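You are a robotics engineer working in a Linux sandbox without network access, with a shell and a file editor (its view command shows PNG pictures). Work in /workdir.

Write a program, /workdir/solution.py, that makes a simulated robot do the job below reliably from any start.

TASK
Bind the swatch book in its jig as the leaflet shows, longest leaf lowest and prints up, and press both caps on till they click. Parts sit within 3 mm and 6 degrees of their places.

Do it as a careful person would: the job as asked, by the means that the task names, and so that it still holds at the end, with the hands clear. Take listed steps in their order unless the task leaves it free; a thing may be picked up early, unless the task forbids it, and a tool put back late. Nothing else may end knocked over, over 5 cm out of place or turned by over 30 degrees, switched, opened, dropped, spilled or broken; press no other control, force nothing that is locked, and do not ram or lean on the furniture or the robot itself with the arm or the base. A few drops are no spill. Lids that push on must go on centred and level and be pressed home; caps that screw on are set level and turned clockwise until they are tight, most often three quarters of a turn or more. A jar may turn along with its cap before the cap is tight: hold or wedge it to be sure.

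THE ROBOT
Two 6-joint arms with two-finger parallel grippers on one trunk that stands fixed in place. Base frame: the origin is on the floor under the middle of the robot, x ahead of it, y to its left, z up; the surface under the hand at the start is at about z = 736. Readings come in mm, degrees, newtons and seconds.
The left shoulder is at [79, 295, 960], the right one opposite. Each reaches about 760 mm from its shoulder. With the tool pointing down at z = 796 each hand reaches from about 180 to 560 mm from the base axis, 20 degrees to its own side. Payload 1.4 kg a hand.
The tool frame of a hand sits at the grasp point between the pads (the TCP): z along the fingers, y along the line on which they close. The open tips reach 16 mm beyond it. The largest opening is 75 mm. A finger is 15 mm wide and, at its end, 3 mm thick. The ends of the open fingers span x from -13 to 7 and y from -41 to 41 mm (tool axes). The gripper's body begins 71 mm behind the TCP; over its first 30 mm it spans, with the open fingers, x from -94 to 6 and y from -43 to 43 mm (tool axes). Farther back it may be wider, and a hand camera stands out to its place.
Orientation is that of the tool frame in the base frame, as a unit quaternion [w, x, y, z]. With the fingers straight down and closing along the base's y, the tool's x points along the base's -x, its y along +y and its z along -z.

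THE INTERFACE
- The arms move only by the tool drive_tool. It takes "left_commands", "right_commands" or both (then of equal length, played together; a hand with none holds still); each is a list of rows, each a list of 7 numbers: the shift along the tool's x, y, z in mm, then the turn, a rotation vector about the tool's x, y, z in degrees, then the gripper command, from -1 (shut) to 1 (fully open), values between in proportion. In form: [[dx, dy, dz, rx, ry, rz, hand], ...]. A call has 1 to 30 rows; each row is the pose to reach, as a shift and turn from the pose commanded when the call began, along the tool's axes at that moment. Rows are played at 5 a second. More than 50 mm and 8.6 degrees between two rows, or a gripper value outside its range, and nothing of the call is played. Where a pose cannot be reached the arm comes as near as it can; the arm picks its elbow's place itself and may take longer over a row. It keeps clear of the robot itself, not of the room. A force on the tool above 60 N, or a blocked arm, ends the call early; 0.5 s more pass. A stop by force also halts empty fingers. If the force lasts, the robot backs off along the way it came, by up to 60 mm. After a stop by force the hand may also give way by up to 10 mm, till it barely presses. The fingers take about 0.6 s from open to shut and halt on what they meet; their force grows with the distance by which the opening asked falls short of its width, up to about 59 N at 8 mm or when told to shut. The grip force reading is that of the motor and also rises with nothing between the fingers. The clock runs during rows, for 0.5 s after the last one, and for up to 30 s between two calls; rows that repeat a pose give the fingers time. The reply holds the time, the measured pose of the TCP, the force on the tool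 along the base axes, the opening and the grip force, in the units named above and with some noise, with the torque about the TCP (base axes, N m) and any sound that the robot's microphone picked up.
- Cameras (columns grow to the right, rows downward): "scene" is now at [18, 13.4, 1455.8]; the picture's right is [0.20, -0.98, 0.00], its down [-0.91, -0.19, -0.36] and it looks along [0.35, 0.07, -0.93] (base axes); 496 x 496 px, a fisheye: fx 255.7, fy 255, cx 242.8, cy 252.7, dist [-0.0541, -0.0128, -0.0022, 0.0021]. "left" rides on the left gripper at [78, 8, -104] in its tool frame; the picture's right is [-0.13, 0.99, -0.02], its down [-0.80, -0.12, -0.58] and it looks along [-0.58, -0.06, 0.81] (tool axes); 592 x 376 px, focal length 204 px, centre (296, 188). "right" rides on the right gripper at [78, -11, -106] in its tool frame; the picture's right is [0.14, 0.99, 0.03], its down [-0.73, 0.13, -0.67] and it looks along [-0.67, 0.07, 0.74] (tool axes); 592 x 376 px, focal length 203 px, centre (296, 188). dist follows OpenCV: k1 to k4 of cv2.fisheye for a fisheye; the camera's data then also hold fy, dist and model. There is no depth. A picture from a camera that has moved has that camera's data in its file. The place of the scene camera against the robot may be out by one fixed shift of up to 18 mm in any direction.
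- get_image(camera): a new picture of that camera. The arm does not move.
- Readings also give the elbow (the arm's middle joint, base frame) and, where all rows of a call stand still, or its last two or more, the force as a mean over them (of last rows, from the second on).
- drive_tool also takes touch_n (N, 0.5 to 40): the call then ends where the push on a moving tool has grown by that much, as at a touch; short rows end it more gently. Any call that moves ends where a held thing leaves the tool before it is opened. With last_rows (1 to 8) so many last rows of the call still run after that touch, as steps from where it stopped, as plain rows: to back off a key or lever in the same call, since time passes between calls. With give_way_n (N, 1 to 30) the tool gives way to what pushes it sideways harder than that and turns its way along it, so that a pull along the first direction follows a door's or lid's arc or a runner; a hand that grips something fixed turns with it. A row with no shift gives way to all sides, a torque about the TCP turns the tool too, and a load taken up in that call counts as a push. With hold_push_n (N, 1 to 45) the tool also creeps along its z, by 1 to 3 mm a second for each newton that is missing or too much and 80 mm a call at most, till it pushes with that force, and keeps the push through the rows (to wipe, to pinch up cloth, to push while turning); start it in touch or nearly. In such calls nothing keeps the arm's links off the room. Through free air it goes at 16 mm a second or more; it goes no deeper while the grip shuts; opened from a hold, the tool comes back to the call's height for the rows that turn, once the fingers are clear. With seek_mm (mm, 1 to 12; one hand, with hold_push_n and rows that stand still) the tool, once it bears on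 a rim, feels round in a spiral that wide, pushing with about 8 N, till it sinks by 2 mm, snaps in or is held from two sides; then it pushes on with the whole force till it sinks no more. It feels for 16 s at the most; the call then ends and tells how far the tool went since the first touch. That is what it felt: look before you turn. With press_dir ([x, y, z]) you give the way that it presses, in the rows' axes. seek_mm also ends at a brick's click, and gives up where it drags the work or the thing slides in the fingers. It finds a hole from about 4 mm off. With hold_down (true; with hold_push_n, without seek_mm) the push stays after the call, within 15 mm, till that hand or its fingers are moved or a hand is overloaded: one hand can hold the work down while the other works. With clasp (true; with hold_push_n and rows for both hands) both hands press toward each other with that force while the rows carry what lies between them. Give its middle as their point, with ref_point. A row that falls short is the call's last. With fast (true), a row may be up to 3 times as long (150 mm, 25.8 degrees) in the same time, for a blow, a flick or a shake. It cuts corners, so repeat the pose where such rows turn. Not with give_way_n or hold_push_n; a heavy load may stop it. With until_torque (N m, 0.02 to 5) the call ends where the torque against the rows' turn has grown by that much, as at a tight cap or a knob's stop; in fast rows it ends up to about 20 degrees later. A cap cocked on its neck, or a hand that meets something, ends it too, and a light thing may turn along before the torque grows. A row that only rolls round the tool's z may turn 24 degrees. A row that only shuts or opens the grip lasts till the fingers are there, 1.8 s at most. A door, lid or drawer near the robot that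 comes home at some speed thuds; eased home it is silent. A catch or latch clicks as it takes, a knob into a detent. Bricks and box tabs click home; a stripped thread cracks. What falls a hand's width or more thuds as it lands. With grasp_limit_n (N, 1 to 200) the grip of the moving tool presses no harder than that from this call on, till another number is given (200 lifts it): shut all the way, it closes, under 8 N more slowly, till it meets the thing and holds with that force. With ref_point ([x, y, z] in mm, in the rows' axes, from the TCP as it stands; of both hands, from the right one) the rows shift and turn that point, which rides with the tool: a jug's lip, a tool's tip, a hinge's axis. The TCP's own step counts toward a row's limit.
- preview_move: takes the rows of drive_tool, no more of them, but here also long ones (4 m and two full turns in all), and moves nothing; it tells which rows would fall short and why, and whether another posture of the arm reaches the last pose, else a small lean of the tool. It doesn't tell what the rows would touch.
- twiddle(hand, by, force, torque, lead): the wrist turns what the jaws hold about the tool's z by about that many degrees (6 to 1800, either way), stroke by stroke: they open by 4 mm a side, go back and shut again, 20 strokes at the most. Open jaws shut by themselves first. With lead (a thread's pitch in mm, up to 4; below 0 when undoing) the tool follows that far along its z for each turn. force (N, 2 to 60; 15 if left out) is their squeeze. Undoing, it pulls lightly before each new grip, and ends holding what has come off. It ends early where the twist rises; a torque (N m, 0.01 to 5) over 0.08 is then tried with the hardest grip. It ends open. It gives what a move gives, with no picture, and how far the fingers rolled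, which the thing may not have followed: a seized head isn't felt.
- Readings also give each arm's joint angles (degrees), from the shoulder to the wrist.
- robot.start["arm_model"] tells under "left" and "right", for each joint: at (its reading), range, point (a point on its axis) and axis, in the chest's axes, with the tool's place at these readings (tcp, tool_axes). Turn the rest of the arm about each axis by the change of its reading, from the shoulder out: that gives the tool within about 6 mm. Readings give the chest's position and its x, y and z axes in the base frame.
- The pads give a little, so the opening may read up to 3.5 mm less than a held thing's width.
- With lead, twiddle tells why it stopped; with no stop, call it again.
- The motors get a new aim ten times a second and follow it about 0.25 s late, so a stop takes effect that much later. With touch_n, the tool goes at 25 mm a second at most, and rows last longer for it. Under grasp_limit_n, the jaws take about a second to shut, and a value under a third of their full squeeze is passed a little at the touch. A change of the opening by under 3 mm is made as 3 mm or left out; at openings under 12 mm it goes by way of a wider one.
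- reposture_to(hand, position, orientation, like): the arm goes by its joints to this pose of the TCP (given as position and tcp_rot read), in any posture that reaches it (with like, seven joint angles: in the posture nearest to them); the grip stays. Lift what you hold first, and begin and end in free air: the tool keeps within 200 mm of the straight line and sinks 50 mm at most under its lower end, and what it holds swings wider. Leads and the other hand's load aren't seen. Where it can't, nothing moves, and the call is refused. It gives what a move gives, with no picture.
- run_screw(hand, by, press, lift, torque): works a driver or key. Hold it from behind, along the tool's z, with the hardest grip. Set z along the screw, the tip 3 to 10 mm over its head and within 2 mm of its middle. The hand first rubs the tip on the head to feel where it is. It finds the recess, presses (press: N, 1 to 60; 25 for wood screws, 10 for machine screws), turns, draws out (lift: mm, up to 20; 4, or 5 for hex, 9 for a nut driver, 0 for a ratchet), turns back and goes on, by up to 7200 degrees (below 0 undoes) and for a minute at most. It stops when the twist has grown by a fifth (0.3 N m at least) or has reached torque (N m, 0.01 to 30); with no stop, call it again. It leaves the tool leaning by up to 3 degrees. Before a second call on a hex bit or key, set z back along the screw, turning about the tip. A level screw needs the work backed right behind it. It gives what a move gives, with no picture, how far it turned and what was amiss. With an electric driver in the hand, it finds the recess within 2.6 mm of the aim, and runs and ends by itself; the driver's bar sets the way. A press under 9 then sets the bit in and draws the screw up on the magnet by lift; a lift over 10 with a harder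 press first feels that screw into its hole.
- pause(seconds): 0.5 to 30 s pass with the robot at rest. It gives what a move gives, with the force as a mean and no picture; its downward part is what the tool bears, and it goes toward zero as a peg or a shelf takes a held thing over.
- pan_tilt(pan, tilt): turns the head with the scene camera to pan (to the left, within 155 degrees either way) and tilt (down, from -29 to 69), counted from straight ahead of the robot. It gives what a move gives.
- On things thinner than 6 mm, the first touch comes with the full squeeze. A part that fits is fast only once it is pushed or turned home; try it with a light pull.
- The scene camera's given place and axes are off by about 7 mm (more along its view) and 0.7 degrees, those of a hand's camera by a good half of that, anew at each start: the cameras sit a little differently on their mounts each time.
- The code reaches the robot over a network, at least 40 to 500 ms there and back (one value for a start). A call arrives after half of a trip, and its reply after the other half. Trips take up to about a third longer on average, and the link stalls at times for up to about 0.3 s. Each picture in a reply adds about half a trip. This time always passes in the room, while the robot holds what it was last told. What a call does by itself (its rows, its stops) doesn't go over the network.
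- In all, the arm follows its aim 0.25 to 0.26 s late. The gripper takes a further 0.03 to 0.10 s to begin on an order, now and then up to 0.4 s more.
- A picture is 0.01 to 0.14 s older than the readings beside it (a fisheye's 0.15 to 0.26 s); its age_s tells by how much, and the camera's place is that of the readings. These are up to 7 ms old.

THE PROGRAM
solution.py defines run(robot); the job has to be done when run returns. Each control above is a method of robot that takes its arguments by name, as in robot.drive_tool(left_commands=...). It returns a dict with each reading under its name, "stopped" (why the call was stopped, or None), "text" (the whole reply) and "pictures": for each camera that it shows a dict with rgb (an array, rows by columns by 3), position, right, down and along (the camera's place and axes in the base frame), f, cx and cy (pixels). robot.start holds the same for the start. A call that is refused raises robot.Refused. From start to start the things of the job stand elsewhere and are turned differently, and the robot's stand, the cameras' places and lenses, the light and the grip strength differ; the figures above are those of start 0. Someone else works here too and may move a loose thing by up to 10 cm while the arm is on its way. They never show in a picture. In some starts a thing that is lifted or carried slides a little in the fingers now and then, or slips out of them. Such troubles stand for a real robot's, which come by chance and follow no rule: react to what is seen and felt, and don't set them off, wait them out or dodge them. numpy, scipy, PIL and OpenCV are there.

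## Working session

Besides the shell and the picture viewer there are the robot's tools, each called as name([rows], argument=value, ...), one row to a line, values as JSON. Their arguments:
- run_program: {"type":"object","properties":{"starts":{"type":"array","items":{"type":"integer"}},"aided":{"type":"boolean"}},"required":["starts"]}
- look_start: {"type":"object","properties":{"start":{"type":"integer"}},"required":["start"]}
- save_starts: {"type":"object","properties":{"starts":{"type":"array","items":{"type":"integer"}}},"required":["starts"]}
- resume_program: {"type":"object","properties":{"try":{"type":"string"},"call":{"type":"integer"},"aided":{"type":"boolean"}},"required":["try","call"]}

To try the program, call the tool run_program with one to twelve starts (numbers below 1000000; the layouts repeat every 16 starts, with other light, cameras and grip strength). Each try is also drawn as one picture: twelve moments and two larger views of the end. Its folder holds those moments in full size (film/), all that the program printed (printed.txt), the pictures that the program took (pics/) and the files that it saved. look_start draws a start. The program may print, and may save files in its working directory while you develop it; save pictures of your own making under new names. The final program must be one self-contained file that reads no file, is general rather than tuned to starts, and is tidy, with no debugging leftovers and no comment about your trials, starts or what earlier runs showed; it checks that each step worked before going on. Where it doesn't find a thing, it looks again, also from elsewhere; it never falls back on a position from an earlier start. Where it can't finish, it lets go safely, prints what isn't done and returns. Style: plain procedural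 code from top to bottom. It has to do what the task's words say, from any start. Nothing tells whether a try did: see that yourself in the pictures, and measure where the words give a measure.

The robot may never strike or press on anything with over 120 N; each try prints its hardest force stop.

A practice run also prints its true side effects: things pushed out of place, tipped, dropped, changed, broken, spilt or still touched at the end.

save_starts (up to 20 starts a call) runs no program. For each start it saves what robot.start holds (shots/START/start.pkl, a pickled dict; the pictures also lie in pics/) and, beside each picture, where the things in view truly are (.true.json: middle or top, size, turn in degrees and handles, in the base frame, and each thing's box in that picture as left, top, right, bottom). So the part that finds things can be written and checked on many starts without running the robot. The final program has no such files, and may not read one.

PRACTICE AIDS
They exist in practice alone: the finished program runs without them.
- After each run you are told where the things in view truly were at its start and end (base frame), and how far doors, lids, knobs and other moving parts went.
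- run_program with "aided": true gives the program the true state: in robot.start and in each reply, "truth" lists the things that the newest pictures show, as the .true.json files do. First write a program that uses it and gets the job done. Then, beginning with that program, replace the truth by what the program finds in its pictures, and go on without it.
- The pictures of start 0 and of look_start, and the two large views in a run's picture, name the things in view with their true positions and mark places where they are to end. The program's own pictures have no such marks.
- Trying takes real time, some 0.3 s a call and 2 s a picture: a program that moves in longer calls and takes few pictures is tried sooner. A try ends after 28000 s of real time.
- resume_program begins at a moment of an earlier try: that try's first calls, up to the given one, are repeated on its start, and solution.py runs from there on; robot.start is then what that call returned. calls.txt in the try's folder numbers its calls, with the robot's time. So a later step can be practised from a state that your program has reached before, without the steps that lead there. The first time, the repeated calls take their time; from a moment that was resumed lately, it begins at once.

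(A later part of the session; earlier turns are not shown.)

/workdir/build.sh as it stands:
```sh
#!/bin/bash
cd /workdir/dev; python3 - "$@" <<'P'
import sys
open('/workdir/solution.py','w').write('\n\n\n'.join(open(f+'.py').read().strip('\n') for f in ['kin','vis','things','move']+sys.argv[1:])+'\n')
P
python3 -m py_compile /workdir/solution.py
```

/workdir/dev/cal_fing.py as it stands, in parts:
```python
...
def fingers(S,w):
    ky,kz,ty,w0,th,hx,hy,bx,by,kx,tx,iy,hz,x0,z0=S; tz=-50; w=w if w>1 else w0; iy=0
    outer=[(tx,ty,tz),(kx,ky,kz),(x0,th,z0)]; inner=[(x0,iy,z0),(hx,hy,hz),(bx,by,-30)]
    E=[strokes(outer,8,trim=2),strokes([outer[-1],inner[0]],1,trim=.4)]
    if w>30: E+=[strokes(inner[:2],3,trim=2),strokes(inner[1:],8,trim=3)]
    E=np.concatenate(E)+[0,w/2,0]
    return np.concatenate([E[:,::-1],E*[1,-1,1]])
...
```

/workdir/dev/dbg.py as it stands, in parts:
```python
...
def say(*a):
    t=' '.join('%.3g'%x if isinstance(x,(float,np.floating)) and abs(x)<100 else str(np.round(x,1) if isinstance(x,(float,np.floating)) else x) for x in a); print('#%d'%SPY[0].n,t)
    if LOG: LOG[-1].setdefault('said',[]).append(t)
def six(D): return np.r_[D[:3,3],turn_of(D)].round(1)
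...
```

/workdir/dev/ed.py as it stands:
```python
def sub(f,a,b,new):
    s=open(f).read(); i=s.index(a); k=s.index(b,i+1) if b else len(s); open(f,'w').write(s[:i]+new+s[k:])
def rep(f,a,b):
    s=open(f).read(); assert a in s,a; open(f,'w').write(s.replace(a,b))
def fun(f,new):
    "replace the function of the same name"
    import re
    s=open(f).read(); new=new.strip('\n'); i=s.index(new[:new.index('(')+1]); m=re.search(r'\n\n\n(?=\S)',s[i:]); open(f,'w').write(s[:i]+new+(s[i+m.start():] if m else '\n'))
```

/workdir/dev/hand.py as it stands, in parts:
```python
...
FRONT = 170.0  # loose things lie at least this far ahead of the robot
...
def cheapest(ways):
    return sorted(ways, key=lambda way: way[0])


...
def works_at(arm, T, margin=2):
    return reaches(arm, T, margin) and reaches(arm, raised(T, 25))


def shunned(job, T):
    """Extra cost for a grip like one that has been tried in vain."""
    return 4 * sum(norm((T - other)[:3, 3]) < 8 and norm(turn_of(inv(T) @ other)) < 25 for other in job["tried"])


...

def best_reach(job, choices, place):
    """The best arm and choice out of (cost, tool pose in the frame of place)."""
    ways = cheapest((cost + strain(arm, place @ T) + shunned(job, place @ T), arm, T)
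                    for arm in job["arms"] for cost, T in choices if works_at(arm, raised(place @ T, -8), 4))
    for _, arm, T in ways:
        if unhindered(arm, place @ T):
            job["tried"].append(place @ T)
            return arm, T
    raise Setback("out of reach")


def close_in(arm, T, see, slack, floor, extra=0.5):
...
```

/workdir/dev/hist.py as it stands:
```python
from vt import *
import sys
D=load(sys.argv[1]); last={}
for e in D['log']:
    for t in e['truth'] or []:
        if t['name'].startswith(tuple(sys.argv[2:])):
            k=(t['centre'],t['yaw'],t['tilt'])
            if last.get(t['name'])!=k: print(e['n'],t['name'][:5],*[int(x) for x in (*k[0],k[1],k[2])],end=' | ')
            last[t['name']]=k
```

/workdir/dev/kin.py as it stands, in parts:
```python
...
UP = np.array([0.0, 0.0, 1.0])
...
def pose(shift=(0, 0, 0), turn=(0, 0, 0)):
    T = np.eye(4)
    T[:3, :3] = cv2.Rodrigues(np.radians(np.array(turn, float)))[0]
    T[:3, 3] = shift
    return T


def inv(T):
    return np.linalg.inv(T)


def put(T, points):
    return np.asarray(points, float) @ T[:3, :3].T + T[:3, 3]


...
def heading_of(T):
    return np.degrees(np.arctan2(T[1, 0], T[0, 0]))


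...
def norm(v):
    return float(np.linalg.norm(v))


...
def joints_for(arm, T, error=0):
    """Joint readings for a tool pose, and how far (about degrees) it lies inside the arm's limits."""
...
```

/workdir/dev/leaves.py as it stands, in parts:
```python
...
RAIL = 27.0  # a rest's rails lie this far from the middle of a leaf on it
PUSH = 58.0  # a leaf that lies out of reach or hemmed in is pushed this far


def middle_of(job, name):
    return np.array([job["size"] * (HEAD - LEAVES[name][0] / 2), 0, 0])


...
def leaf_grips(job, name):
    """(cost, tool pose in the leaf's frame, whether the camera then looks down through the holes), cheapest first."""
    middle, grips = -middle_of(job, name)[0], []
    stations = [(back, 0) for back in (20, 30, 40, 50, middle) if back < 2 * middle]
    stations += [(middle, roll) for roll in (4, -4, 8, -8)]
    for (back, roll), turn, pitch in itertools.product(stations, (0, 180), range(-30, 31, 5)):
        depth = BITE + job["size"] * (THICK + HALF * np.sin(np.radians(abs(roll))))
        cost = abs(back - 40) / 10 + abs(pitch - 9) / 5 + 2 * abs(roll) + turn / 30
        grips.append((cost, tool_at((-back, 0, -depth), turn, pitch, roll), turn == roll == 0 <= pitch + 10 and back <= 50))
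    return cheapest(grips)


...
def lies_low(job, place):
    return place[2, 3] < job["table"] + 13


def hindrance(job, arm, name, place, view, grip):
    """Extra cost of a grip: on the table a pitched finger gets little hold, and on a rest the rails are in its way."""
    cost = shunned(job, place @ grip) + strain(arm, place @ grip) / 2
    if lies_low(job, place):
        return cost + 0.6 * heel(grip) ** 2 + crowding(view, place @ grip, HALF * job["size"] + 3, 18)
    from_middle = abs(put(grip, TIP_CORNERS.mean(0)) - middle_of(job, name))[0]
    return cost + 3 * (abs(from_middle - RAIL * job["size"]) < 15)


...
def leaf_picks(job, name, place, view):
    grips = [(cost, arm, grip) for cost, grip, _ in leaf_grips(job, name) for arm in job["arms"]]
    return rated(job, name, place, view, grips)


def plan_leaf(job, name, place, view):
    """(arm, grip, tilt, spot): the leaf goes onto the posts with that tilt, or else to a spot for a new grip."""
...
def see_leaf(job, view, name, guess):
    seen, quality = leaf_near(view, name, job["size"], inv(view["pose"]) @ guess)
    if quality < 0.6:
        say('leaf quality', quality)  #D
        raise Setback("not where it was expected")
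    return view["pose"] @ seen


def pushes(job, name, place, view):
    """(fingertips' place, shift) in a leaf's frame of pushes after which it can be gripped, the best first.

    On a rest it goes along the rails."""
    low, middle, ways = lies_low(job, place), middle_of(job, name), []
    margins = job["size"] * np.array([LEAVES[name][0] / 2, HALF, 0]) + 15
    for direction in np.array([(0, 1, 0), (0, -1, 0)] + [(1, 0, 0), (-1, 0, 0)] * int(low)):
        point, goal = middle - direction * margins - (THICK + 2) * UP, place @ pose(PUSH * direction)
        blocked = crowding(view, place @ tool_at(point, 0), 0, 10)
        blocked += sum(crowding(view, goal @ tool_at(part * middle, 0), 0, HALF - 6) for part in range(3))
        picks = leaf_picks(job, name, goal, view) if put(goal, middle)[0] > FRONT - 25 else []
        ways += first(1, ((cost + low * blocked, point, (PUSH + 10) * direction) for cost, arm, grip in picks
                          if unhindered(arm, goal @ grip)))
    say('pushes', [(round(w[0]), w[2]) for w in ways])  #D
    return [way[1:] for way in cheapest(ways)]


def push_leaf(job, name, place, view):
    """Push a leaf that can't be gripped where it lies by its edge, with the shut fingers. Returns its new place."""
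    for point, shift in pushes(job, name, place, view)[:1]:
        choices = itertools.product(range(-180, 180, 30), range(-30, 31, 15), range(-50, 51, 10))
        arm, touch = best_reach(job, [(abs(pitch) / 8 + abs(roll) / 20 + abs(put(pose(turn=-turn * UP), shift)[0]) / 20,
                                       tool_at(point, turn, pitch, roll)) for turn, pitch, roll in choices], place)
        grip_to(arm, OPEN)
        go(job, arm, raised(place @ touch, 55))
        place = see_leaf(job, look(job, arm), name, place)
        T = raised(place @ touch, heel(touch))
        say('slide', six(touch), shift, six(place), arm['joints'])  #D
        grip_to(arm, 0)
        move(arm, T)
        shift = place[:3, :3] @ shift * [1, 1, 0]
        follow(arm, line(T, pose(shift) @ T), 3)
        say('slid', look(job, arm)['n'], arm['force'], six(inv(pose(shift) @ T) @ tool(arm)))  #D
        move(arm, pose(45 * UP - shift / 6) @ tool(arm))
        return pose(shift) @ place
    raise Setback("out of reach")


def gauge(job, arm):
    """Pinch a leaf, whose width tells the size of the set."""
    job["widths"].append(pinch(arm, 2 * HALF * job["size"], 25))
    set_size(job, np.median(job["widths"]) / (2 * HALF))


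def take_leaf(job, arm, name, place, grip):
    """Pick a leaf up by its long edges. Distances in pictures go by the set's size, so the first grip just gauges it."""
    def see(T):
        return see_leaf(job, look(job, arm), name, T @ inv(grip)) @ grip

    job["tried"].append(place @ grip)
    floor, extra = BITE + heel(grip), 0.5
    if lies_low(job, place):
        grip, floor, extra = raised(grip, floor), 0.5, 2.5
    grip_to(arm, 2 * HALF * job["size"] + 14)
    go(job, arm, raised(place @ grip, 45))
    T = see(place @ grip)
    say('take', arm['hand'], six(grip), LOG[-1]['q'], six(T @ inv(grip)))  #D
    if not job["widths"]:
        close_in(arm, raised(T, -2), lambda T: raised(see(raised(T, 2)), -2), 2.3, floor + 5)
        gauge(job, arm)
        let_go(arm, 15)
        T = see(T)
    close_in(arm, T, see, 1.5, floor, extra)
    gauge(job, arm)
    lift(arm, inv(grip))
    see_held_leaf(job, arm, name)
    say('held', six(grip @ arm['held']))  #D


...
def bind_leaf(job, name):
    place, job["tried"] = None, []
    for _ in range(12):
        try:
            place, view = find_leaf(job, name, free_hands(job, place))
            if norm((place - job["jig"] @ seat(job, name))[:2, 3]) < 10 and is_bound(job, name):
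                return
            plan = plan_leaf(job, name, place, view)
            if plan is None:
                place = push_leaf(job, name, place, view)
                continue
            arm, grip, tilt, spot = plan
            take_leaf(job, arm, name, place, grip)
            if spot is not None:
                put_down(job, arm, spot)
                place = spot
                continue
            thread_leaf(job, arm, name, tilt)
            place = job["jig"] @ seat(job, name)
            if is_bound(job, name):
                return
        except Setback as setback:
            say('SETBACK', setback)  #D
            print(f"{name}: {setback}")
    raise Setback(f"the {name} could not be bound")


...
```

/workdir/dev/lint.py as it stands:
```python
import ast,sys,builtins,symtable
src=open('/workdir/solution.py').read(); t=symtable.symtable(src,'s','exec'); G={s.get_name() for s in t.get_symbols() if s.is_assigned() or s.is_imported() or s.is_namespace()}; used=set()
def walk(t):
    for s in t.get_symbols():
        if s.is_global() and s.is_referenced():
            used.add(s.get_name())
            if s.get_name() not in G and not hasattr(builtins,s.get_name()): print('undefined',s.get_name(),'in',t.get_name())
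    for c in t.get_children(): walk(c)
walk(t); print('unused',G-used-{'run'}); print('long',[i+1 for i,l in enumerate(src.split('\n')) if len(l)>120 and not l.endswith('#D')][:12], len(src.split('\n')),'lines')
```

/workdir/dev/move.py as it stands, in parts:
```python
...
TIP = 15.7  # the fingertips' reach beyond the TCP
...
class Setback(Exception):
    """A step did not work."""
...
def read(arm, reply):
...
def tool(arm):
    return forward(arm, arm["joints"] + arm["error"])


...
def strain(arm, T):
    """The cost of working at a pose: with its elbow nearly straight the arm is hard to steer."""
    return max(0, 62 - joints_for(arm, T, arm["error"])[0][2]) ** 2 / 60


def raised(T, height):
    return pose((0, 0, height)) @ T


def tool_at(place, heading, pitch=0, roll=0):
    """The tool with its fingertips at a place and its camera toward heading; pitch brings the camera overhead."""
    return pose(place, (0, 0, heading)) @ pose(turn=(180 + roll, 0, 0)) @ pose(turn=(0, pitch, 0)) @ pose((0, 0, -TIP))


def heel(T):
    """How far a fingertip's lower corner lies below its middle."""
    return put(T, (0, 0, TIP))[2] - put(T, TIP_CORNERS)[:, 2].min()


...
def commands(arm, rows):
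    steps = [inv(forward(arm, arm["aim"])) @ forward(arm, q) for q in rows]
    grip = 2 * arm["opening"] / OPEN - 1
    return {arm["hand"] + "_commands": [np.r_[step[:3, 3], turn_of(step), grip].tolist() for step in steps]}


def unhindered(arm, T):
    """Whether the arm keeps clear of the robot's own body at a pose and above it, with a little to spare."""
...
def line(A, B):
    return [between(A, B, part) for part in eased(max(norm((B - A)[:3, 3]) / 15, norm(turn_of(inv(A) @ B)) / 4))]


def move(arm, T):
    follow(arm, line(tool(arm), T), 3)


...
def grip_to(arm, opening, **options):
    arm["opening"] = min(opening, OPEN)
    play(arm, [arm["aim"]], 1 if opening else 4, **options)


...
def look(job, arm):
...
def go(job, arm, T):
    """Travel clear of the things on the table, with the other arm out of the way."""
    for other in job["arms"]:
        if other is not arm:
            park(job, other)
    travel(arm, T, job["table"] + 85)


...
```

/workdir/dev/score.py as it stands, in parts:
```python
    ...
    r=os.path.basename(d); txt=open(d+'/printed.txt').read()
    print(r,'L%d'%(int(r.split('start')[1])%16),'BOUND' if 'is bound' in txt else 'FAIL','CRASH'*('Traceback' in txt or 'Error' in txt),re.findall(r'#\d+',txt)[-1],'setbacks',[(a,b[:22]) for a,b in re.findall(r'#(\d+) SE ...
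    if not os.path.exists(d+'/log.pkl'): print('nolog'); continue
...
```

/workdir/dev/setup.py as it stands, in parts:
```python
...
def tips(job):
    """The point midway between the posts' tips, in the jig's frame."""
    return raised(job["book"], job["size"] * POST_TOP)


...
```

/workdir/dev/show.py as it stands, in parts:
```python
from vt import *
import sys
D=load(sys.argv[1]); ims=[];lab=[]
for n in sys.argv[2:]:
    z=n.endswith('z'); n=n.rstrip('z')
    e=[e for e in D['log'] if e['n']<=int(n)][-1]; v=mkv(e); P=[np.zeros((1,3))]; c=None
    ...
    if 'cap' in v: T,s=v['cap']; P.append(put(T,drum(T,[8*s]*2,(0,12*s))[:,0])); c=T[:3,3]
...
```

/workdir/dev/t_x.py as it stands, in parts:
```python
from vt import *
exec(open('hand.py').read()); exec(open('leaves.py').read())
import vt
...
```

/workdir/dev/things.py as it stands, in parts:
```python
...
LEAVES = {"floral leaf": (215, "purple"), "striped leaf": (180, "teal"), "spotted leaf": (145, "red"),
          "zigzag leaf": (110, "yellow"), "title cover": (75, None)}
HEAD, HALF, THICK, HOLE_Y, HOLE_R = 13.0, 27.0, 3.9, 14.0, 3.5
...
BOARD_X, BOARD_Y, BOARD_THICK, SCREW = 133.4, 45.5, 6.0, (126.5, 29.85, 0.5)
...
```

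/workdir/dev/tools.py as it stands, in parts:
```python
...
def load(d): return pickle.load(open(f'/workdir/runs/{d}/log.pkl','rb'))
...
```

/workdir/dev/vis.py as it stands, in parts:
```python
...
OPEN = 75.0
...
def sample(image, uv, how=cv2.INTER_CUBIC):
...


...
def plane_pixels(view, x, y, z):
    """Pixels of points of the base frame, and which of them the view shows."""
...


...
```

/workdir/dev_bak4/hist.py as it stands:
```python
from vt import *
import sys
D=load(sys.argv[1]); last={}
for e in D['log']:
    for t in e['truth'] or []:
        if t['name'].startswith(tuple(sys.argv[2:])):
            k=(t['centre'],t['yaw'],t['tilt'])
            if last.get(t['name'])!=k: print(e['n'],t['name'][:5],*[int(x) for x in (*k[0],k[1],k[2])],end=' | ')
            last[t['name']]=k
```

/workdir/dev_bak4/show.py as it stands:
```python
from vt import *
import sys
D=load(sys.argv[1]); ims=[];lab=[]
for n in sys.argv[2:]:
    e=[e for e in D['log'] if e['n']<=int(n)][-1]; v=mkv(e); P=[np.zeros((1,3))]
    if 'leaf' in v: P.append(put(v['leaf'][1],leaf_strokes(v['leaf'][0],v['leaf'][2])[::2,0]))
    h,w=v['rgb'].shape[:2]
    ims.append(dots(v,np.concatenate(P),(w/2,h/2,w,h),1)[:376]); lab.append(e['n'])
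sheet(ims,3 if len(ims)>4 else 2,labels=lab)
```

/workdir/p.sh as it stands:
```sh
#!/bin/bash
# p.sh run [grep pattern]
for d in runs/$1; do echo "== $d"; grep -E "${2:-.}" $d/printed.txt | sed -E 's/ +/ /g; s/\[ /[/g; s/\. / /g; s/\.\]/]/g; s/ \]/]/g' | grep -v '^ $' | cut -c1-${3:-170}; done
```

```bash
cd /workdir/dev; python3 -W ignore score.py '042*'; python3 -W ignore hist.py 042_start1601 short title | cut -c1-500; cd ..; echo; ./p.sh '042*' | head -16; ./p.sh '042*' REGAIN
```

```text
042_start1601 L1 FAIL  #286 setbacks [('79', 'the held thing left th'), ('114', 'the fingers did not ge'), ('140', 'the arm fell short'), ('181', 'the fingers did not ge'), ('212', 'the fingers did not ge'), ('245', 'the fingers did not ge')]  dips 0 picks 13/2 
     0.6,-0.2,0 0.9,-0.7,0 0.3,-1.1,0 0.7,-0.5,0 5.0,55.8,-1 caps [] moved {'long ': 0, 'short': 59, 'back ': 3}
4 title 616 -205 771 96 0 | 8 short 574 -211 759 -86 0 | 15 title 554 -216 771 97 0 | 15 short 516 -222 759 -86 0 | 54 title 559 -215 804 97 0 | 67 title 353 69 750 -70 0 | 78 title 351 71 775 -70 1 | 85 title 417 150 765 -85 35 | 146 title 406 149 757 -87 14 | 153 title 405 149 756 -86 14 | 

== runs/042_start1601
#0 CHECKPOINT title cover
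#4 scene title cover [(0.61, array([636., -227])), (0.42, array([544., 0])), (0.4, array([543., 25])), (0.39, array([214., 447])), (0.38, array([212., 465]))]
#8 found title cover 1 [625.1 -225.6 782.7 -0.5 -0.5 -82.6]
#8 pushes [(7, array([0., -68., 0]))]
#11 slide [-23.3 32.9 7.7 -150 -0 -0] [0 -68 0] [629.1 -226.3 782.9 -0.5 -0.7 -82.8] [14.87 58.37 58.83 36.24 4.88 -83.3]
#15 slid 15 [8.6, 1.8, -3.3] [0.4 2.4 2.1 -0.7 0.3 -0.1]
#20 found title cover 0.957 [564 -236.1 781.1 -0.6 -0.2 -82.2]
#25 spots 258
#29 REGAIN right False [-0.23 -1.97 2.84 -2.02 0.81 -0.78]
#31 take right [-31.4 0 11.2 179.8 0 7.9] 1 [563.6 -235.6 785 -0.7 -0.2 -82.1]
#37 hover [0.4 1.9 -12.8 1 -0.4 -0.1] taps 3 elbow 42
#39 hover [0.3 -5 -12.4 2.4 -0.2 -0.2] taps 1 elbow 42
#41 high 4.9 [0.3 -1.2 -4.9 1.5 -0.1 -0.1] 1.57 0.5
#47 hover [1 -8.3 -15.8 1.9 -0.5 0] taps 3 elbow 37
#49 hover [-0.1 -5.9 -13.9 1.4 -0.7 0] taps 1 elbow 37
== runs/042_start1601
#29 REGAIN right False [-0.23 -1.97 2.84 -2.02 0.81 -0.78]
#83 REGAIN left True [-0.49 1.35 -0.9 0.61 -0.82 -0.78]
#144 REGAIN left True [-0.36 0.01 -0.63 0.07 -0.44 1.4]
#286 REGAIN left True [-1.2 1.18 -1.09 0.33 -1.79 -0.65]
```

```bash
cd /workdir/dev; cat > /tmp/e.py <<'E'
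from ed import *
fun('hand.py','''
def crowding(job, view, T, near, width):
    """Extra cost for the jig or a rest under the fingers: on strips of this width, from near to either side."""
    x, y = np.meshgrid(np.arange(-16, 10.0), np.outer((1, -1), near + np.arange(width + 1)))
    points = put(pose(put(T, (0, 0, TIP)), (0, 0, heading_of(T))), np.dstack([x, y, 0 * x]))
    uv, seen = plane_pixels(view, *points.transpose(2, 0, 1))
    over_jig = (abs(put(inv(job["jig"]), points)[..., :2]) < (BOARD_X, BOARD_Y)).all(2)
    return 60 * np.maximum(over_jig, np.where(seen, sample(view["wood"], uv), 0.1)).mean()
''')
rep('caps.py','crowding(view','crowding(job, view'); rep('leaves.py','crowding(view','crowding(job, view')
fun('hand.py','''
def best_reach(job, choices, place):
    """The best arm and choice out of (cost, tool pose in the frame of place, ...)."""
    ways = cheapest((cost + strain(arm, place @ T) + shunned(job, place @ T), arm, T, more) for arm in job["arms"]
                    for cost, T, *more in choices if works_at(arm, raised(place @ T, -8), 4))
    for _, arm, T, more in ways:
        if unhindered(arm, place @ T):
            job["tried"].append(place @ T)
            return arm, T, *more
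    raise Setback("out of reach")
''')
sub('leaves.py','def pushes(','def gauge(','''def pushes(job, name, place, view):
    """(cost, fingertips' place, heading, distance) of pushes after which a leaf can be gripped.

    The fingers go behind its edge, or else bear on it. On a rest it goes along the rails, and only a little way, as the
    rest may come along."""
    resting, middle = not lies_low(job, place) and place[2, 2] > 0.995, middle_of(job, name)
    for turn in range(90, 450, 180 if resting else 90):
        direction, distance = put(pose(turn=turn * UP), (1, 0, 0)), 30 if resting else 55
        edge, heading = direction * job["size"] * (LEAVES[name][0] / 2, HALF, 0), heading_of(place) + turn
        goal = pose(put(pose(turn=heading * UP), (distance, 0, 0))) @ place
        behind, on_top = put(place, [middle - edge - 15 * direction - 6 * UP, middle + edge - 14 * direction - 10 * UP])
        spots = [(behind, 10)] + [(put(goal, part * middle), HALF - 6) for part in range(3)]
        blocked = [0 if resting else crowding(job, view, tool_at(spot, heading_of(place)), 0, half) for spot, half in spots]
        picks = leaf_picks(job, name, goal, view) if put(goal, middle)[0] > FRONT - 25 else []
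        for cost, _, _ in first(1, (pick for pick in picks if unhindered(pick[1], goal @ pick[2]))):
            say('pushes', turn, cost, np.array(blocked))  #D
            yield cost + sum(blocked), behind, heading, distance + 10
            yield cost + sum(blocked[1:]) + 15, on_top, heading, distance


def push_leaf(job, name, place, view):
    """Shift a leaf that can't be gripped where it lies with the shut fingers. Returns its new place."""
    slants = list(itertools.product(range(0, 360, 30), range(-30, 31, 15), range(-50, 51, 10)))
    choices = [(cost + abs(turn % 180 - 90) / 30 + abs(pitch) / 8 + abs(roll) / 20,
                tool_at(point, heading + turn, pitch, roll), put(pose(turn=heading * UP), (distance, 0, 0)))
               for cost, point, heading, distance in pushes(job, name, place, view) for turn, pitch, roll in slants]
    arm, T, shift = best_reach(job, choices, np.eye(4))
    grip_to(arm, OPEN)
    go(job, arm, raised(T, 60))
    T = pose(put(see_leaf(job, look(job, arm), name, place) - place, middle_of(job, name)) + heel(T) * UP) @ T
    say('slide', six(inv(place) @ T), shift, arm['joints'])  #D
    grip_to(arm, 0)
    move(arm, T)
    follow(arm, line(T, pose(shift) @ T), 3)
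    say('slid', look(job, arm)['n'], arm['force'], six(inv(pose(shift) @ T) @ tool(arm)))  #D
    move(arm, pose(45 * UP - shift / 6) @ tool(arm))
    return pose(shift) @ place


''')
rep('leaves.py','PUSH = 58.0  # a leaf that lies out of reach or hemmed in is pushed this far\n','')
rep('leaves.py','''    place, job["tried"] = None, []
    for _ in range(12):''','''    """Step by step: push a leaf clear or pass it on as needed, lower it over the posts, and see that it is there."""
    place, job["tried"], fumbles = None, [], 0
    for _ in range(16):''')
rep('leaves.py','''            plan = plan_leaf(job, name, place, view)
''','''            plan = plan_leaf(job, name, place, view) if fumbles < 2 else None
            fumbles = 0 if plan is None else fumbles + 1
''')
rep('leaves.py','''            take_leaf(job, arm, name, place, grip)
''','''            take_leaf(job, arm, name, place, grip)
            fumbles = 0
''')
rep('leaves.py','2 * abs(roll) + turn / 30','abs(roll) + turn / 30')
rep('leaves.py','''    if lies_low(job, place):
        return cost + 0.6 * heel(grip) ** 2 + crowding(job, view, place @ grip, HALF * job["size"] + 3, 18)''','''    if lies_low(job, place):
        cost += 0.6 * (heel(grip) + 3 * HALF * abs(grip[2, 1])) ** 2
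        return cost + crowding(job, view, place @ grip, HALF * job["size"] + 3, 18)''')
rep('leaves.py','a pitched finger gets','a slanted finger gets')
rep('leaves.py','strain(arm, place @ grip) / 2','strain(arm, place @ grip) * 0.8')
E
PYTHONPATH=$PYTHONPATH:. python3 /tmp/e.py; cat > drop.py <<'E'
_follow=follow; _checkpoint=checkpoint; DROP=[]; RNG=[]
def checkpoint(job,key):
    if not RNG: RNG.append(np.random.default_rng(int(job['table']*1e4)))
    _checkpoint(job,key); DROP[:]=[key]*(str(key)[0] in WHICH)*TIMES
def follow(arm,poses,hold=0):
    near=norm((poses[-1]-JOB[0]['jig']@tips(JOB[0]))[:3,3])<90 if 'size' in JOB[0] else False
    if not(DROP and arm['held'] is not None and len(poses)>16 and near): return _follow(arm,poses,hold)
    DROP.pop(); d=np.array([norm((T-poses[-1])[:3,3]) for T in poses]); k=int(np.argmax(d<RNG[0].uniform(15,150))); k=min(max(k,4),len(poses)-4)
    _follow(arm,poses[:k-3],0)
    rows=[joints_for(arm,T,arm['error'])[0] for T in poses[k-3:k+3]]; c=commands(arm,rows)
    for r in list(c.values())[0][1:]: r[6]=2*min(75,arm['width']+8)/75-1
    read(arm,arm['robot'].drive_tool(**c,fast=True)); arm['aim']=rows[-1]; say('DROPPED',look(JOB[0],arm)['n']); raise Setback('dropped')
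E
(echo "WHICH='fszt01'; TIMES=1"; cat drop.py) > drop1.py; cd ..; ./build.sh setup hand leaves caps job dbg drop1 && python3 dev/lint.py
```

```text
unused set()
long [472, 498, 539, 1102, 1232, 1275, 1287, 1321, 1355, 1553, 1586, 1600] 1819 lines
```

run_program(starts=[1617,1631,1603,1604,1606,1607], aided=true)

```text
start 1617: the program ran to its end; ended at 2206 s after 1064 calls; force stops 0; side effects: none; picture: runs/043_start1617/film.png
truly, at the start (base frame, mm): floral swatch leaf middle [445.0, 367.0, 772.0], turned -82.0 degrees; striped swatch leaf middle [531.0, -214.0, 771.0], turned 94.0 degrees; spotted swatch leaf middle [536.0, 379.0, 772.0], turned -82.0 degrees; zigzag swatch leaf middle [354.0, 354.0, 772.0], turned -82.0 degrees; title cover middle [616.0, -205.0, 771.0], turned 96.0 degrees; post cap middle [529.0, 51.0, 755.0], turned 79.0 degrees; post cap middle [348.0, -33.0, 755.0], turned -95.0 degrees; long leaf rest middle [445.0, 367.0, 759.0], turned -82.0 degrees; short leaf rest middle [574.0, -211.0, 759.0], turned -86.0 degrees
truly, at the end (base frame, mm): floral swatch leaf middle [463.0, 88.0, 761.0], turned -85.0 degrees; striped swatch leaf middle [461.0, 105.0, 765.0], turned -86.0 degrees; spotted swatch leaf middle [460.0, 121.0, 769.0], turned -86.0 degrees; zigzag swatch leaf middle [459.0, 138.0, 772.0], turned -86.0 degrees; title cover middle [458.0, 155.0, 776.0], turned -86.0 degrees; long leaf rest middle [445.0, 367.0, 759.0], turned -82.0 degrees

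start 1631: the program ran to its end; ended at 1804 s after 512 calls; force stops 0; side effects: none; picture: runs/043_start1631/film.png
truly, at the start (base frame, mm): floral swatch leaf middle [529.0, 156.0, 757.0], turned -70.0 degrees; striped swatch leaf middle [421.0, -377.0, 757.0], turned 73.0 degrees; spotted swatch leaf middle [613.0, 187.0, 757.0], turned -70.0 degrees; zigzag swatch leaf middle [444.0, 126.0, 757.0], turned -70.0 degrees; title cover middle [510.0, -408.0, 757.0], turned -108.0 degrees; post cap middle [598.0, -326.0, 741.0], turned -83.0 degrees; post cap middle [389.0, -105.0, 741.0], turned -170.0 degrees; back cover middle [531.0, -108.0, 762.0], turned -93.0 degrees; short leaf rest middle [465.0, -391.0, 744.0], turned -107.0 degrees; long leaf rest middle [529.0, 156.0, 744.0], turned -70.0 degrees
truly, at the end (base frame, mm): floral swatch leaf middle [401.0, -95.0, 736.0], turned -97.0 degrees; striped swatch leaf middle [421.0, -377.0, 757.0], turned 73.0 degrees; spotted swatch leaf middle [613.0, 187.0, 757.0], turned -70.0 degrees; zigzag swatch leaf middle [444.0, 126.0, 757.0], turned -70.0 degrees; title cover middle [510.0, -408.0, 757.0], turned -108.0 degrees; post cap middle [598.0, -326.0, 741.0], turned -83.0 degrees; short leaf rest middle [465.0, -391.0, 744.0], turned -107.0 degrees

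start 1603: the program ran to its end; ended at 1907 s after 984 calls; force stops 0; side effects: none; picture: runs/043_start1603/film.png
truly, at the start (base frame, mm): floral swatch leaf middle [348.0, 452.0, 769.0], turned -90.0 degrees; striped swatch leaf middle [431.0, -168.0, 766.0], turned 96.0 degrees; spotted swatch leaf middle [441.0, 451.0, 769.0], turned -90.0 degrees; zigzag swatch leaf middle [255.0, 456.0, 769.0], turned -112.0 degrees; title cover middle [507.0, -180.0, 766.0], turned 77.0 degrees; post cap middle [336.0, -68.0, 752.0], turned -131.0 degrees; post cap middle [501.0, -87.0, 752.0], turned 106.0 degrees; back cover middle [415.0, 135.0, 768.0], turned -83.0 degrees; long leaf rest middle [348.0, 452.0, 756.0], turned -90.0 degrees; short leaf rest middle [466.0, -172.0, 755.0], turned -103.0 degrees
truly, at the end (base frame, mm): floral swatch leaf middle [414.0, 138.0, 758.0], turned -83.0 degrees; striped swatch leaf middle [414.0, 154.0, 762.0], turned -82.0 degrees; spotted swatch leaf middle [411.0, 170.0, 766.0], turned -83.0 degrees; zigzag swatch leaf middle [409.0, 187.0, 770.0], turned -83.0 degrees; title cover middle [371.0, 193.0, 764.0], turned -83.0 degrees; long leaf rest middle [347.0, 450.0, 756.0], turned -90.0 degrees

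start 1604: the program ran to its end; ended at 1926 s after 647 calls; force stops 0; side effects: none; picture: runs/043_start1604/film.png
truly, at the start (base frame, mm): floral swatch leaf middle [495.0, 236.0, 767.0], turned -95.0 degrees; striped swatch leaf middle [393.0, -297.0, 768.0], turned 93.0 degrees; spotted swatch leaf middle [590.0, 228.0, 767.0], turned -95.0 degrees; zigzag swatch leaf middle [394.0, 226.0, 767.0], turned -91.0 degrees; title cover middle [482.0, -295.0, 768.0], turned -87.0 degrees; post cap middle [417.0, -444.0, 752.0], turned 65.0 degrees; post cap middle [551.0, -132.0, 752.0], turned -157.0 degrees; short leaf rest middle [439.0, -295.0, 755.0], turned -87.0 degrees; long leaf rest middle [495.0, 236.0, 755.0], turned -95.0 degrees
truly, at the end (base frame, mm): floral swatch leaf middle [488.0, -5.0, 762.0], turned -91.0 degrees; striped swatch leaf middle [393.0, -297.0, 768.0], turned 93.0 degrees; spotted swatch leaf middle [590.0, 228.0, 767.0], turned -95.0 degrees; zigzag swatch leaf middle [394.0, 226.0, 767.0], turned -91.0 degrees; title cover middle [482.0, -295.0, 768.0], turned -87.0 degrees; post cap middle [417.0, -444.0, 752.0], turned 65.0 degrees; short leaf rest middle [439.0, -295.0, 755.0], turned -87.0 degrees; long leaf rest middle [495.0, 236.0, 755.0], turned -95.0 degrees

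start 1606: the program ran to its end; ended at 5455 s after 4397 calls; force stops 0; side effects: none; picture: runs/043_start1606/film.png
truly, at the start (base frame, mm): floral swatch leaf middle [433.0, 346.0, 755.0], turned -106.0 degrees; striped swatch leaf middle [360.0, -192.0, 755.0], turned 97.0 degrees; spotted swatch leaf middle [519.0, 321.0, 755.0], turned -106.0 degrees; zigzag swatch leaf middle [336.0, 392.0, 755.0], turned -121.0 degrees; title cover middle [471.0, -172.0, 755.0], turned -88.0 degrees; post cap middle [398.0, -63.0, 741.0], turned -162.0 degrees; post cap middle [493.0, -291.0, 741.0], turned -6.0 degrees; long leaf rest middle [433.0, 346.0, 743.0], turned -106.0 degrees; back cover middle [452.0, 66.0, 757.0], turned -85.0 degrees; short leaf rest middle [423.0, -173.0, 743.0], turned -85.0 degrees; leaflet middle [661.0, 12.0, 863.0], turned -74.0 degrees
truly, at the end (base frame, mm): floral swatch leaf middle [451.0, 70.0, 747.0], turned -84.0 degrees; striped swatch leaf middle [449.0, 87.0, 751.0], turned -85.0 degrees; spotted swatch leaf middle [448.0, 105.0, 755.0], turned -85.0 degrees; zigzag swatch leaf middle [446.0, 122.0, 759.0], turned -85.0 degrees; title cover middle [445.0, 139.0, 762.0], turned -85.0 degrees; post cap middle [429.0, 162.0, 772.0], turned -156.0 degrees; post cap middle [311.0, 88.0, 741.0], turned 122.0 degrees; long leaf rest middle [434.0, 346.0, 743.0], turned -106.0 degrees; short leaf rest middle [416.0, -172.0, 743.0], turned -85.0 degrees

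start 1607: the program ran to its end; ended at 3129 s after 1964 calls; force stops 0; side effects: none; picture: runs/043_start1607/film.png
truly, at the start (base frame, mm): floral swatch leaf middle [390.0, 205.0, 753.0], turned -84.0 degrees; striped swatch leaf middle [365.0, -394.0, 754.0], turned 124.0 degrees; spotted swatch leaf middle [476.0, 214.0, 753.0], turned -84.0 degrees; zigzag swatch leaf middle [327.0, 161.0, 753.0], turned -75.0 degrees; title cover middle [451.0, -346.0, 754.0], turned 125.0 degrees; post cap middle [361.0, -201.0, 739.0], turned -78.0 degrees; post cap middle [610.0, -286.0, 739.0], turned 99.0 degrees; short leaf rest middle [414.0, -375.0, 742.0], turned -54.0 degrees; long leaf rest middle [408.0, 185.0, 741.0], turned -74.0 degrees
truly, at the end (base frame, mm): floral swatch leaf middle [436.0, -55.0, 745.0], turned -86.0 degrees; striped swatch leaf middle [435.0, -39.0, 748.0], turned -86.0 degrees; spotted swatch leaf middle [294.0, 7.0, 734.0], turned -40.0 degrees; zigzag swatch leaf middle [255.0, -9.0, 737.0], turned -35.0 degrees; title cover middle [454.0, -343.0, 754.0], turned 126.0 degrees; post cap middle [361.0, -201.0, 739.0], turned -78.0 degrees; post cap middle [610.0, -286.0, 739.0], turned 99.0 degrees; short leaf rest middle [418.0, -370.0, 742.0], turned -53.0 degrees; long leaf rest middle [403.0, 184.0, 741.0], turned -73.0 degrees
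```

```bash
cd /workdir/dev; sed -i "s/\]\[:6\],'pop'/ if b!='dropped'][:9],'pop'/" score.py; python3 -W ignore score.py '043*'; cat > drops.py <<'E'
import sys,re,os
from tools import *
for d in sorted(glob.glob('/workdir/runs/'+sys.argv[1])):
    txt=open(d+'/printed.txt').read(); D=load(os.path.basename(d)); key=None; print(d[-4:],end=': ')
    for n,k,a in re.findall(r'#(\d+) (CHECKPOINT|DROPPED|slide) (\S+)',txt):
        if k=='CHECKPOINT': key=a if len(a)>1 else 'post'
        elif k=='slide': print('push',n,end=' ')
        else:
            es=[e for e in D['log'] if e['n']>=int(n)][:2]; z=[t for e in D['log'] for t in e['truth'] if 'rest' in t['name']][0]['foot_top_z'][0]
            print('|',key,n,[(int(t['foot_top_z'][0]-z),t['tilt']) for t in es[-1]['truth'] if t['name'].startswith(key)],end=' ')
    print()
E
python3 -W ignore drops.py '043*'
```

```text
043_start1603 L3 FAIL  #980 setbacks [('249', 'not found'), ('733', 'not found'), ('752', 'not found'), ('771', 'not found'), ('790', 'not found'), ('809', 'not found'), ('828', 'not found'), ('847', 'not found'), ('866', 'not found')]  dips 4 picks 22/13 
     0.7,0.7,0 0.0,-1.2,1 -0.3,-0.2,0 0.3,-0.3,0 -5.7,36.7,0 caps [-25.0, -25.0] moved {'long ': 2, 'back ': 1, 'short': 0}
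043_start1604 L4 FAIL  #643 setbacks [('154', 'the fingers did not ge'), ('181', 'the fingers did not ge'), ('188', 'not where it was expec'), ('268', 'not found'), ('293', 'not found'), ('318', 'not found'), ('343', 'not found'), ('368', 'not found'), ('393', 'not found')]  dips 1 picks 8/3 
     -0.5,0.0,0 -312.1,89.9,-176 198.3,-97.9,-4 175.0,98.0,0 -362.3,1.0,4 caps [-30.0] moved {'short': 0, 'long ': 0, 'back ': 1}
043_start1606 L6 FAIL  #4387 setbacks [('290', 'it did not go over the'), ('438', 'not found'), ('462', 'not found'), ('486', 'not found'), ('510', 'not found'), ('627', 'the fingers did not ge'), ('654', 'the fingers did not ge'), ('1672', 'it did not go over the'), ('1847', 'not where it was expec')]  dips 85 picks 39/31 
     0.6,0.8,1 0.3,1.3,0 1.0,0.8,0 0.8,1.3,0 0.4,0.8,0 caps [6.0, 16.0, -25.0] moved {'long ': 1, 'short': 7, 'back ': 2}
043_start1607 L7 FAIL  #1961 setbacks [('709', 'it did not go over the'), ('871', 'it did not go over the'), ('1034', 'it did not go over the'), ('1173', 'it did not go over the'), ('1452', 'it did not go over the'), ('1587', 'it did not go over the'), ('1755', 'the arm fell short'), ('1798', 'the arm fell short'), ('1846', 'the arm fell short')]  dips 51 picks 21/15 
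     0.5,-1.1,1 0.2,-0.9,1 37.1,137.5,47 6.7,177.2,52 -353.7,-4.0,-147 caps [-25.0] moved {'short': 6, 'long ': 5, 'back ': 8}
043_start1617 L1 FAIL  #1060 setbacks [('696', 'it did not go over the'), ('912', 'not found'), ('923', 'not found'), ('935', 'not found'), ('947', 'not found'), ('958', 'not found'), ('970', 'not found'), ('981', 'not found'), ('993', 'not found')]  dips 20 picks 20/17 
     -0.3,0.9,0 0.2,1.4,-1 -0.4,1.0,-1 -0.0,0.5,-1 0.4,0.1,-1 caps [-20.0] moved {'long ': 0, 'back ': 3, 'short': 0}
043_start1631 L15 FAIL  #508 setbacks [('100', 'not where it was expec'), ('148', 'not found'), ('178', 'not found'), ('208', 'not found'), ('238', 'not found'), ('268', 'not found'), ('298', 'not found'), ('328', 'not found'), ('358', 'not found')]  dips 0 picks 2/2 
     4.6,130.5,-4 -294.7,95.8,166 259.8,-66.4,23 171.3,99.1,23 -377.3,5.3,-15 caps [-31.0] moved {'short': 0, 'back ': 0, 'long ': 0}
1603: | floral 74 [(0, 12)] | striped 205 [(0, 0)] | spotted 318 [(0, 16)] | zigzag 576 [(0, 0)] | title 717 [(0, 42)] 
1604: | floral 73 [(0, 0)] push 86 push 198 
1606: | floral 78 [(0, 11)] push 93 | striped 570 [(0, 0)] push 582 push 663 | spotted 753 [(0, 0)] | zigzag 930 [(0, 0)] | title 1047 [(0, 0)] | post 1243 [(0, 0)] | post 1395 [(31, 0), (0, 180)] 
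1607: | floral 75 [(0, 0)] push 91 push 139 | striped 252 [(0, 0)] | spotted 323 [(0, 0)] | zigzag 541 [(22, 0)] push 1604 push 1630 push 1662 push 1701 push 1753 push 1900 
1617: | floral 66 [(0, 0)] | striped 170 [(0, 0)] | spotted 248 [(0, 0)] | zigzag 319 [(0, 0)] push 385 | title 445 [(0, 0)] | post 530 [(0, 0), (-3, 86)] 
1631: push 110 
```

```bash
cd /workdir; ./p.sh 043_start1631 '' 150 | sed -n '/CHECKPOINT/,/#148/p' | grep -v hover; cd dev; python3 -W ignore hist.py 043_start1631 flor post | cut -c1-500; python3 -W ignore show.py 043_start1631 88 100 103 122 130 135
```

```text
#46 CHECKPOINT floral leaf
#51 scene floral leaf [(1.1, array([497., 255])), (0.93, array([582., 35])), (0.73, array([483., 278])), (0.7, array([590., 10])), (0.63, array([473.,
#53 REGAIN left False [0.37 2.05 -2.12 1.35 -0.82 0.54]
#55 found floral leaf 0.825 [494 254.3 759.3 2.6 -0.6 110.6]
#59 spots 49
#63 take left [-34.6 0 9.9 177.3 -0 -31.3] 0.892 [494.6 249.7 757.7 1.7 0.8 110.2]
#71 high 2.63 [-0.7 0.3 -2.7 -0.3 1.3 0.4] 8.09 0.5
#72 width 57 57.3
#81 high -0.847 [0.7 -0 0.6 0 0.1 0.1] 3.09 0.5
#82 width 57 57.9
#84 held [-0.5 0.3 1.3 0.1 -0.2 0.2]
#97 found floral leaf 0.904 [452 -48.6 729.6 0.1 -0.2 85.2]
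#100 leaf quality 0.223
#100 SETBACK not where it was expected
floral leaf: not where it was expected
#102 found floral leaf 0.929 [446 0.8 731.4 -0.4 -0.1 84.3]
#106 spots 43
#106 pushes 90 2.25 [0 0 1.62 4.23]
#106 pushes 180 2.79 [0 0.23 0 6]
#106 pushes 360 2.55 [2.33 4.12 0.53 0.01]
#110 slide [-99 -41.9 5.7 0 179.8 0.5] [-64.68 6.43 0] [30.18 55.46 61.15 60.64 -1.48 -55.87]
#114 slid 114 [10.4, 4.0, -1.3] [-3.2 -14.4 -6 3.3 -0.6 0.2]
#121 found floral leaf 0.338 [434 81.8 733.1 23.6 18.2 80.1]
#123 found floral leaf 0.331 [431.8 -26.4 723.9 0.2 -0.6 11.6]
#127 scene floral leaf [(1.05, array([406., 6])), (0.89, array([379., -231])), (0.71, array([406., 31])), (0.68, array([376., -256])), (0.62, array([3
#130 found floral leaf 0.44 [391.9 -161.2 739.3 -2.1 -1.5 -97]
#132 found floral leaf 0.355 [431.7 -8.8 723.4 0.7 0.6 16.2]
#136 found floral leaf 0.269 [432.1 -298.4 740 -0.1 0.9 -75.1]
#138 found floral leaf 0.248 [431.2 -294.9 746.5 -0.2 -0.1 -79.7]
#141 found floral leaf 0.0766 [441.6 -41.6 746.5 0.2 -0.1 -15.8]
#143 found floral leaf 0.0692 [214.6 16.5 751.1 -0.6 0.7 168.5]
#146 found floral leaf 0.319 [428.3 -310.6 744 -0.8 -0.8 -79.4]
#148 found floral leaf 0.275 [448.5 -316.9 744.2 0.2 -0.2 -69.2]
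7 flora 529 156 757 -70 0 | 7 post  598 -326 741 -83 0 | 7 post  389 -105 741 -170 0 | 11 post  598 -326 741 -83 0 | 11 post  389 -105 741 -170 0 | 13 post  598 -326 741 -83 0 | 13 post  389 -105 741 -170 0 | 16 post  598 -326 741 -83 0 | 16 post  389 -105 741 -170 0 | 18 post  598 -326 741 -83 0 | 18 post  389 -105 741 -170 0 | 24 post  598 -326 741 -83 0 | 24 post  389 -105 741 -170 0 | 28 post  598 -326 741 -83 0 | 28 post  389 -105 741 -170 0 | 32 post  598 -326 741 -83 0 | 32 post  389 -105
```

View /workdir/pics/a.png

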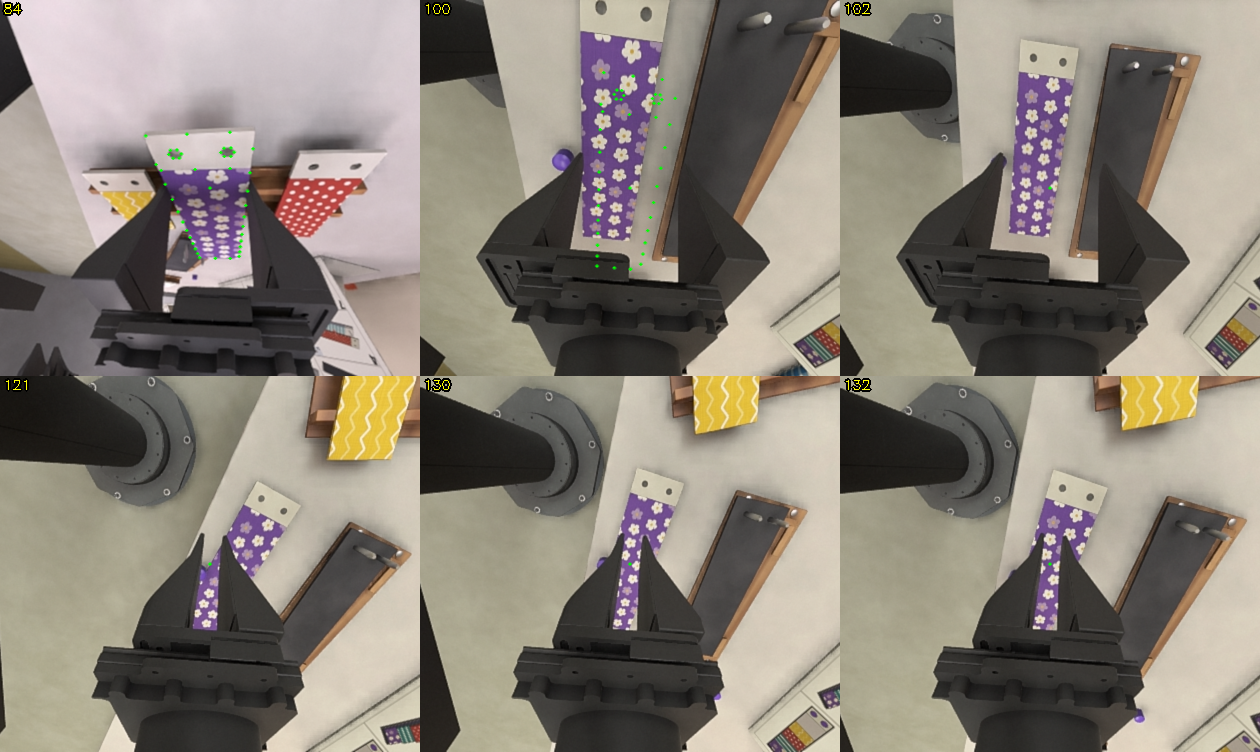

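```bash
cd /workdir/dev; cat > hist.py <<'E'
from vt import *
import sys,os
D=load(sys.argv[1]); last={}; lo,hi=map(int,os.environ.get('N','0-99999').split('-'))
for e in D['log']:
    for t in e['truth'] or []:
        if t['name'].startswith(tuple(sys.argv[2:])):
            k=np.array([*t['centre'],t['yaw'],t['tilt']]); old=last.setdefault(t['name'],[])[-(3 if 'cap' in t['name'] else 1):]
            if all(abs(k-o).max()>1 for o in old):
                last[t['name']].append(k)
                if lo<=e['n']<=hi: print(e['n'],t['name'][:5],*k.astype(int),end=' | ')
print()
E
python3 -W ignore hist.py 043_start1631 flor post | cut -c1-700
```

```text
7 flora 529 156 757 -70 0 | 7 post  598 -326 741 -83 0 | 7 post  389 -105 741 -170 0 | 84 flora 524 157 780 -70 1 | 97 flora 445 -149 736 -95 0 | 100 flora 435 -97 736 -96 0 | 114 flora 403 -95 736 -97 0 | 114 post  365 -103 741 -164 0 | 121 flora 401 -95 736 -97 0 | 121 post  363 -103 741 -164 0 | 123 post  598 -326 741 -83 0 | 
```

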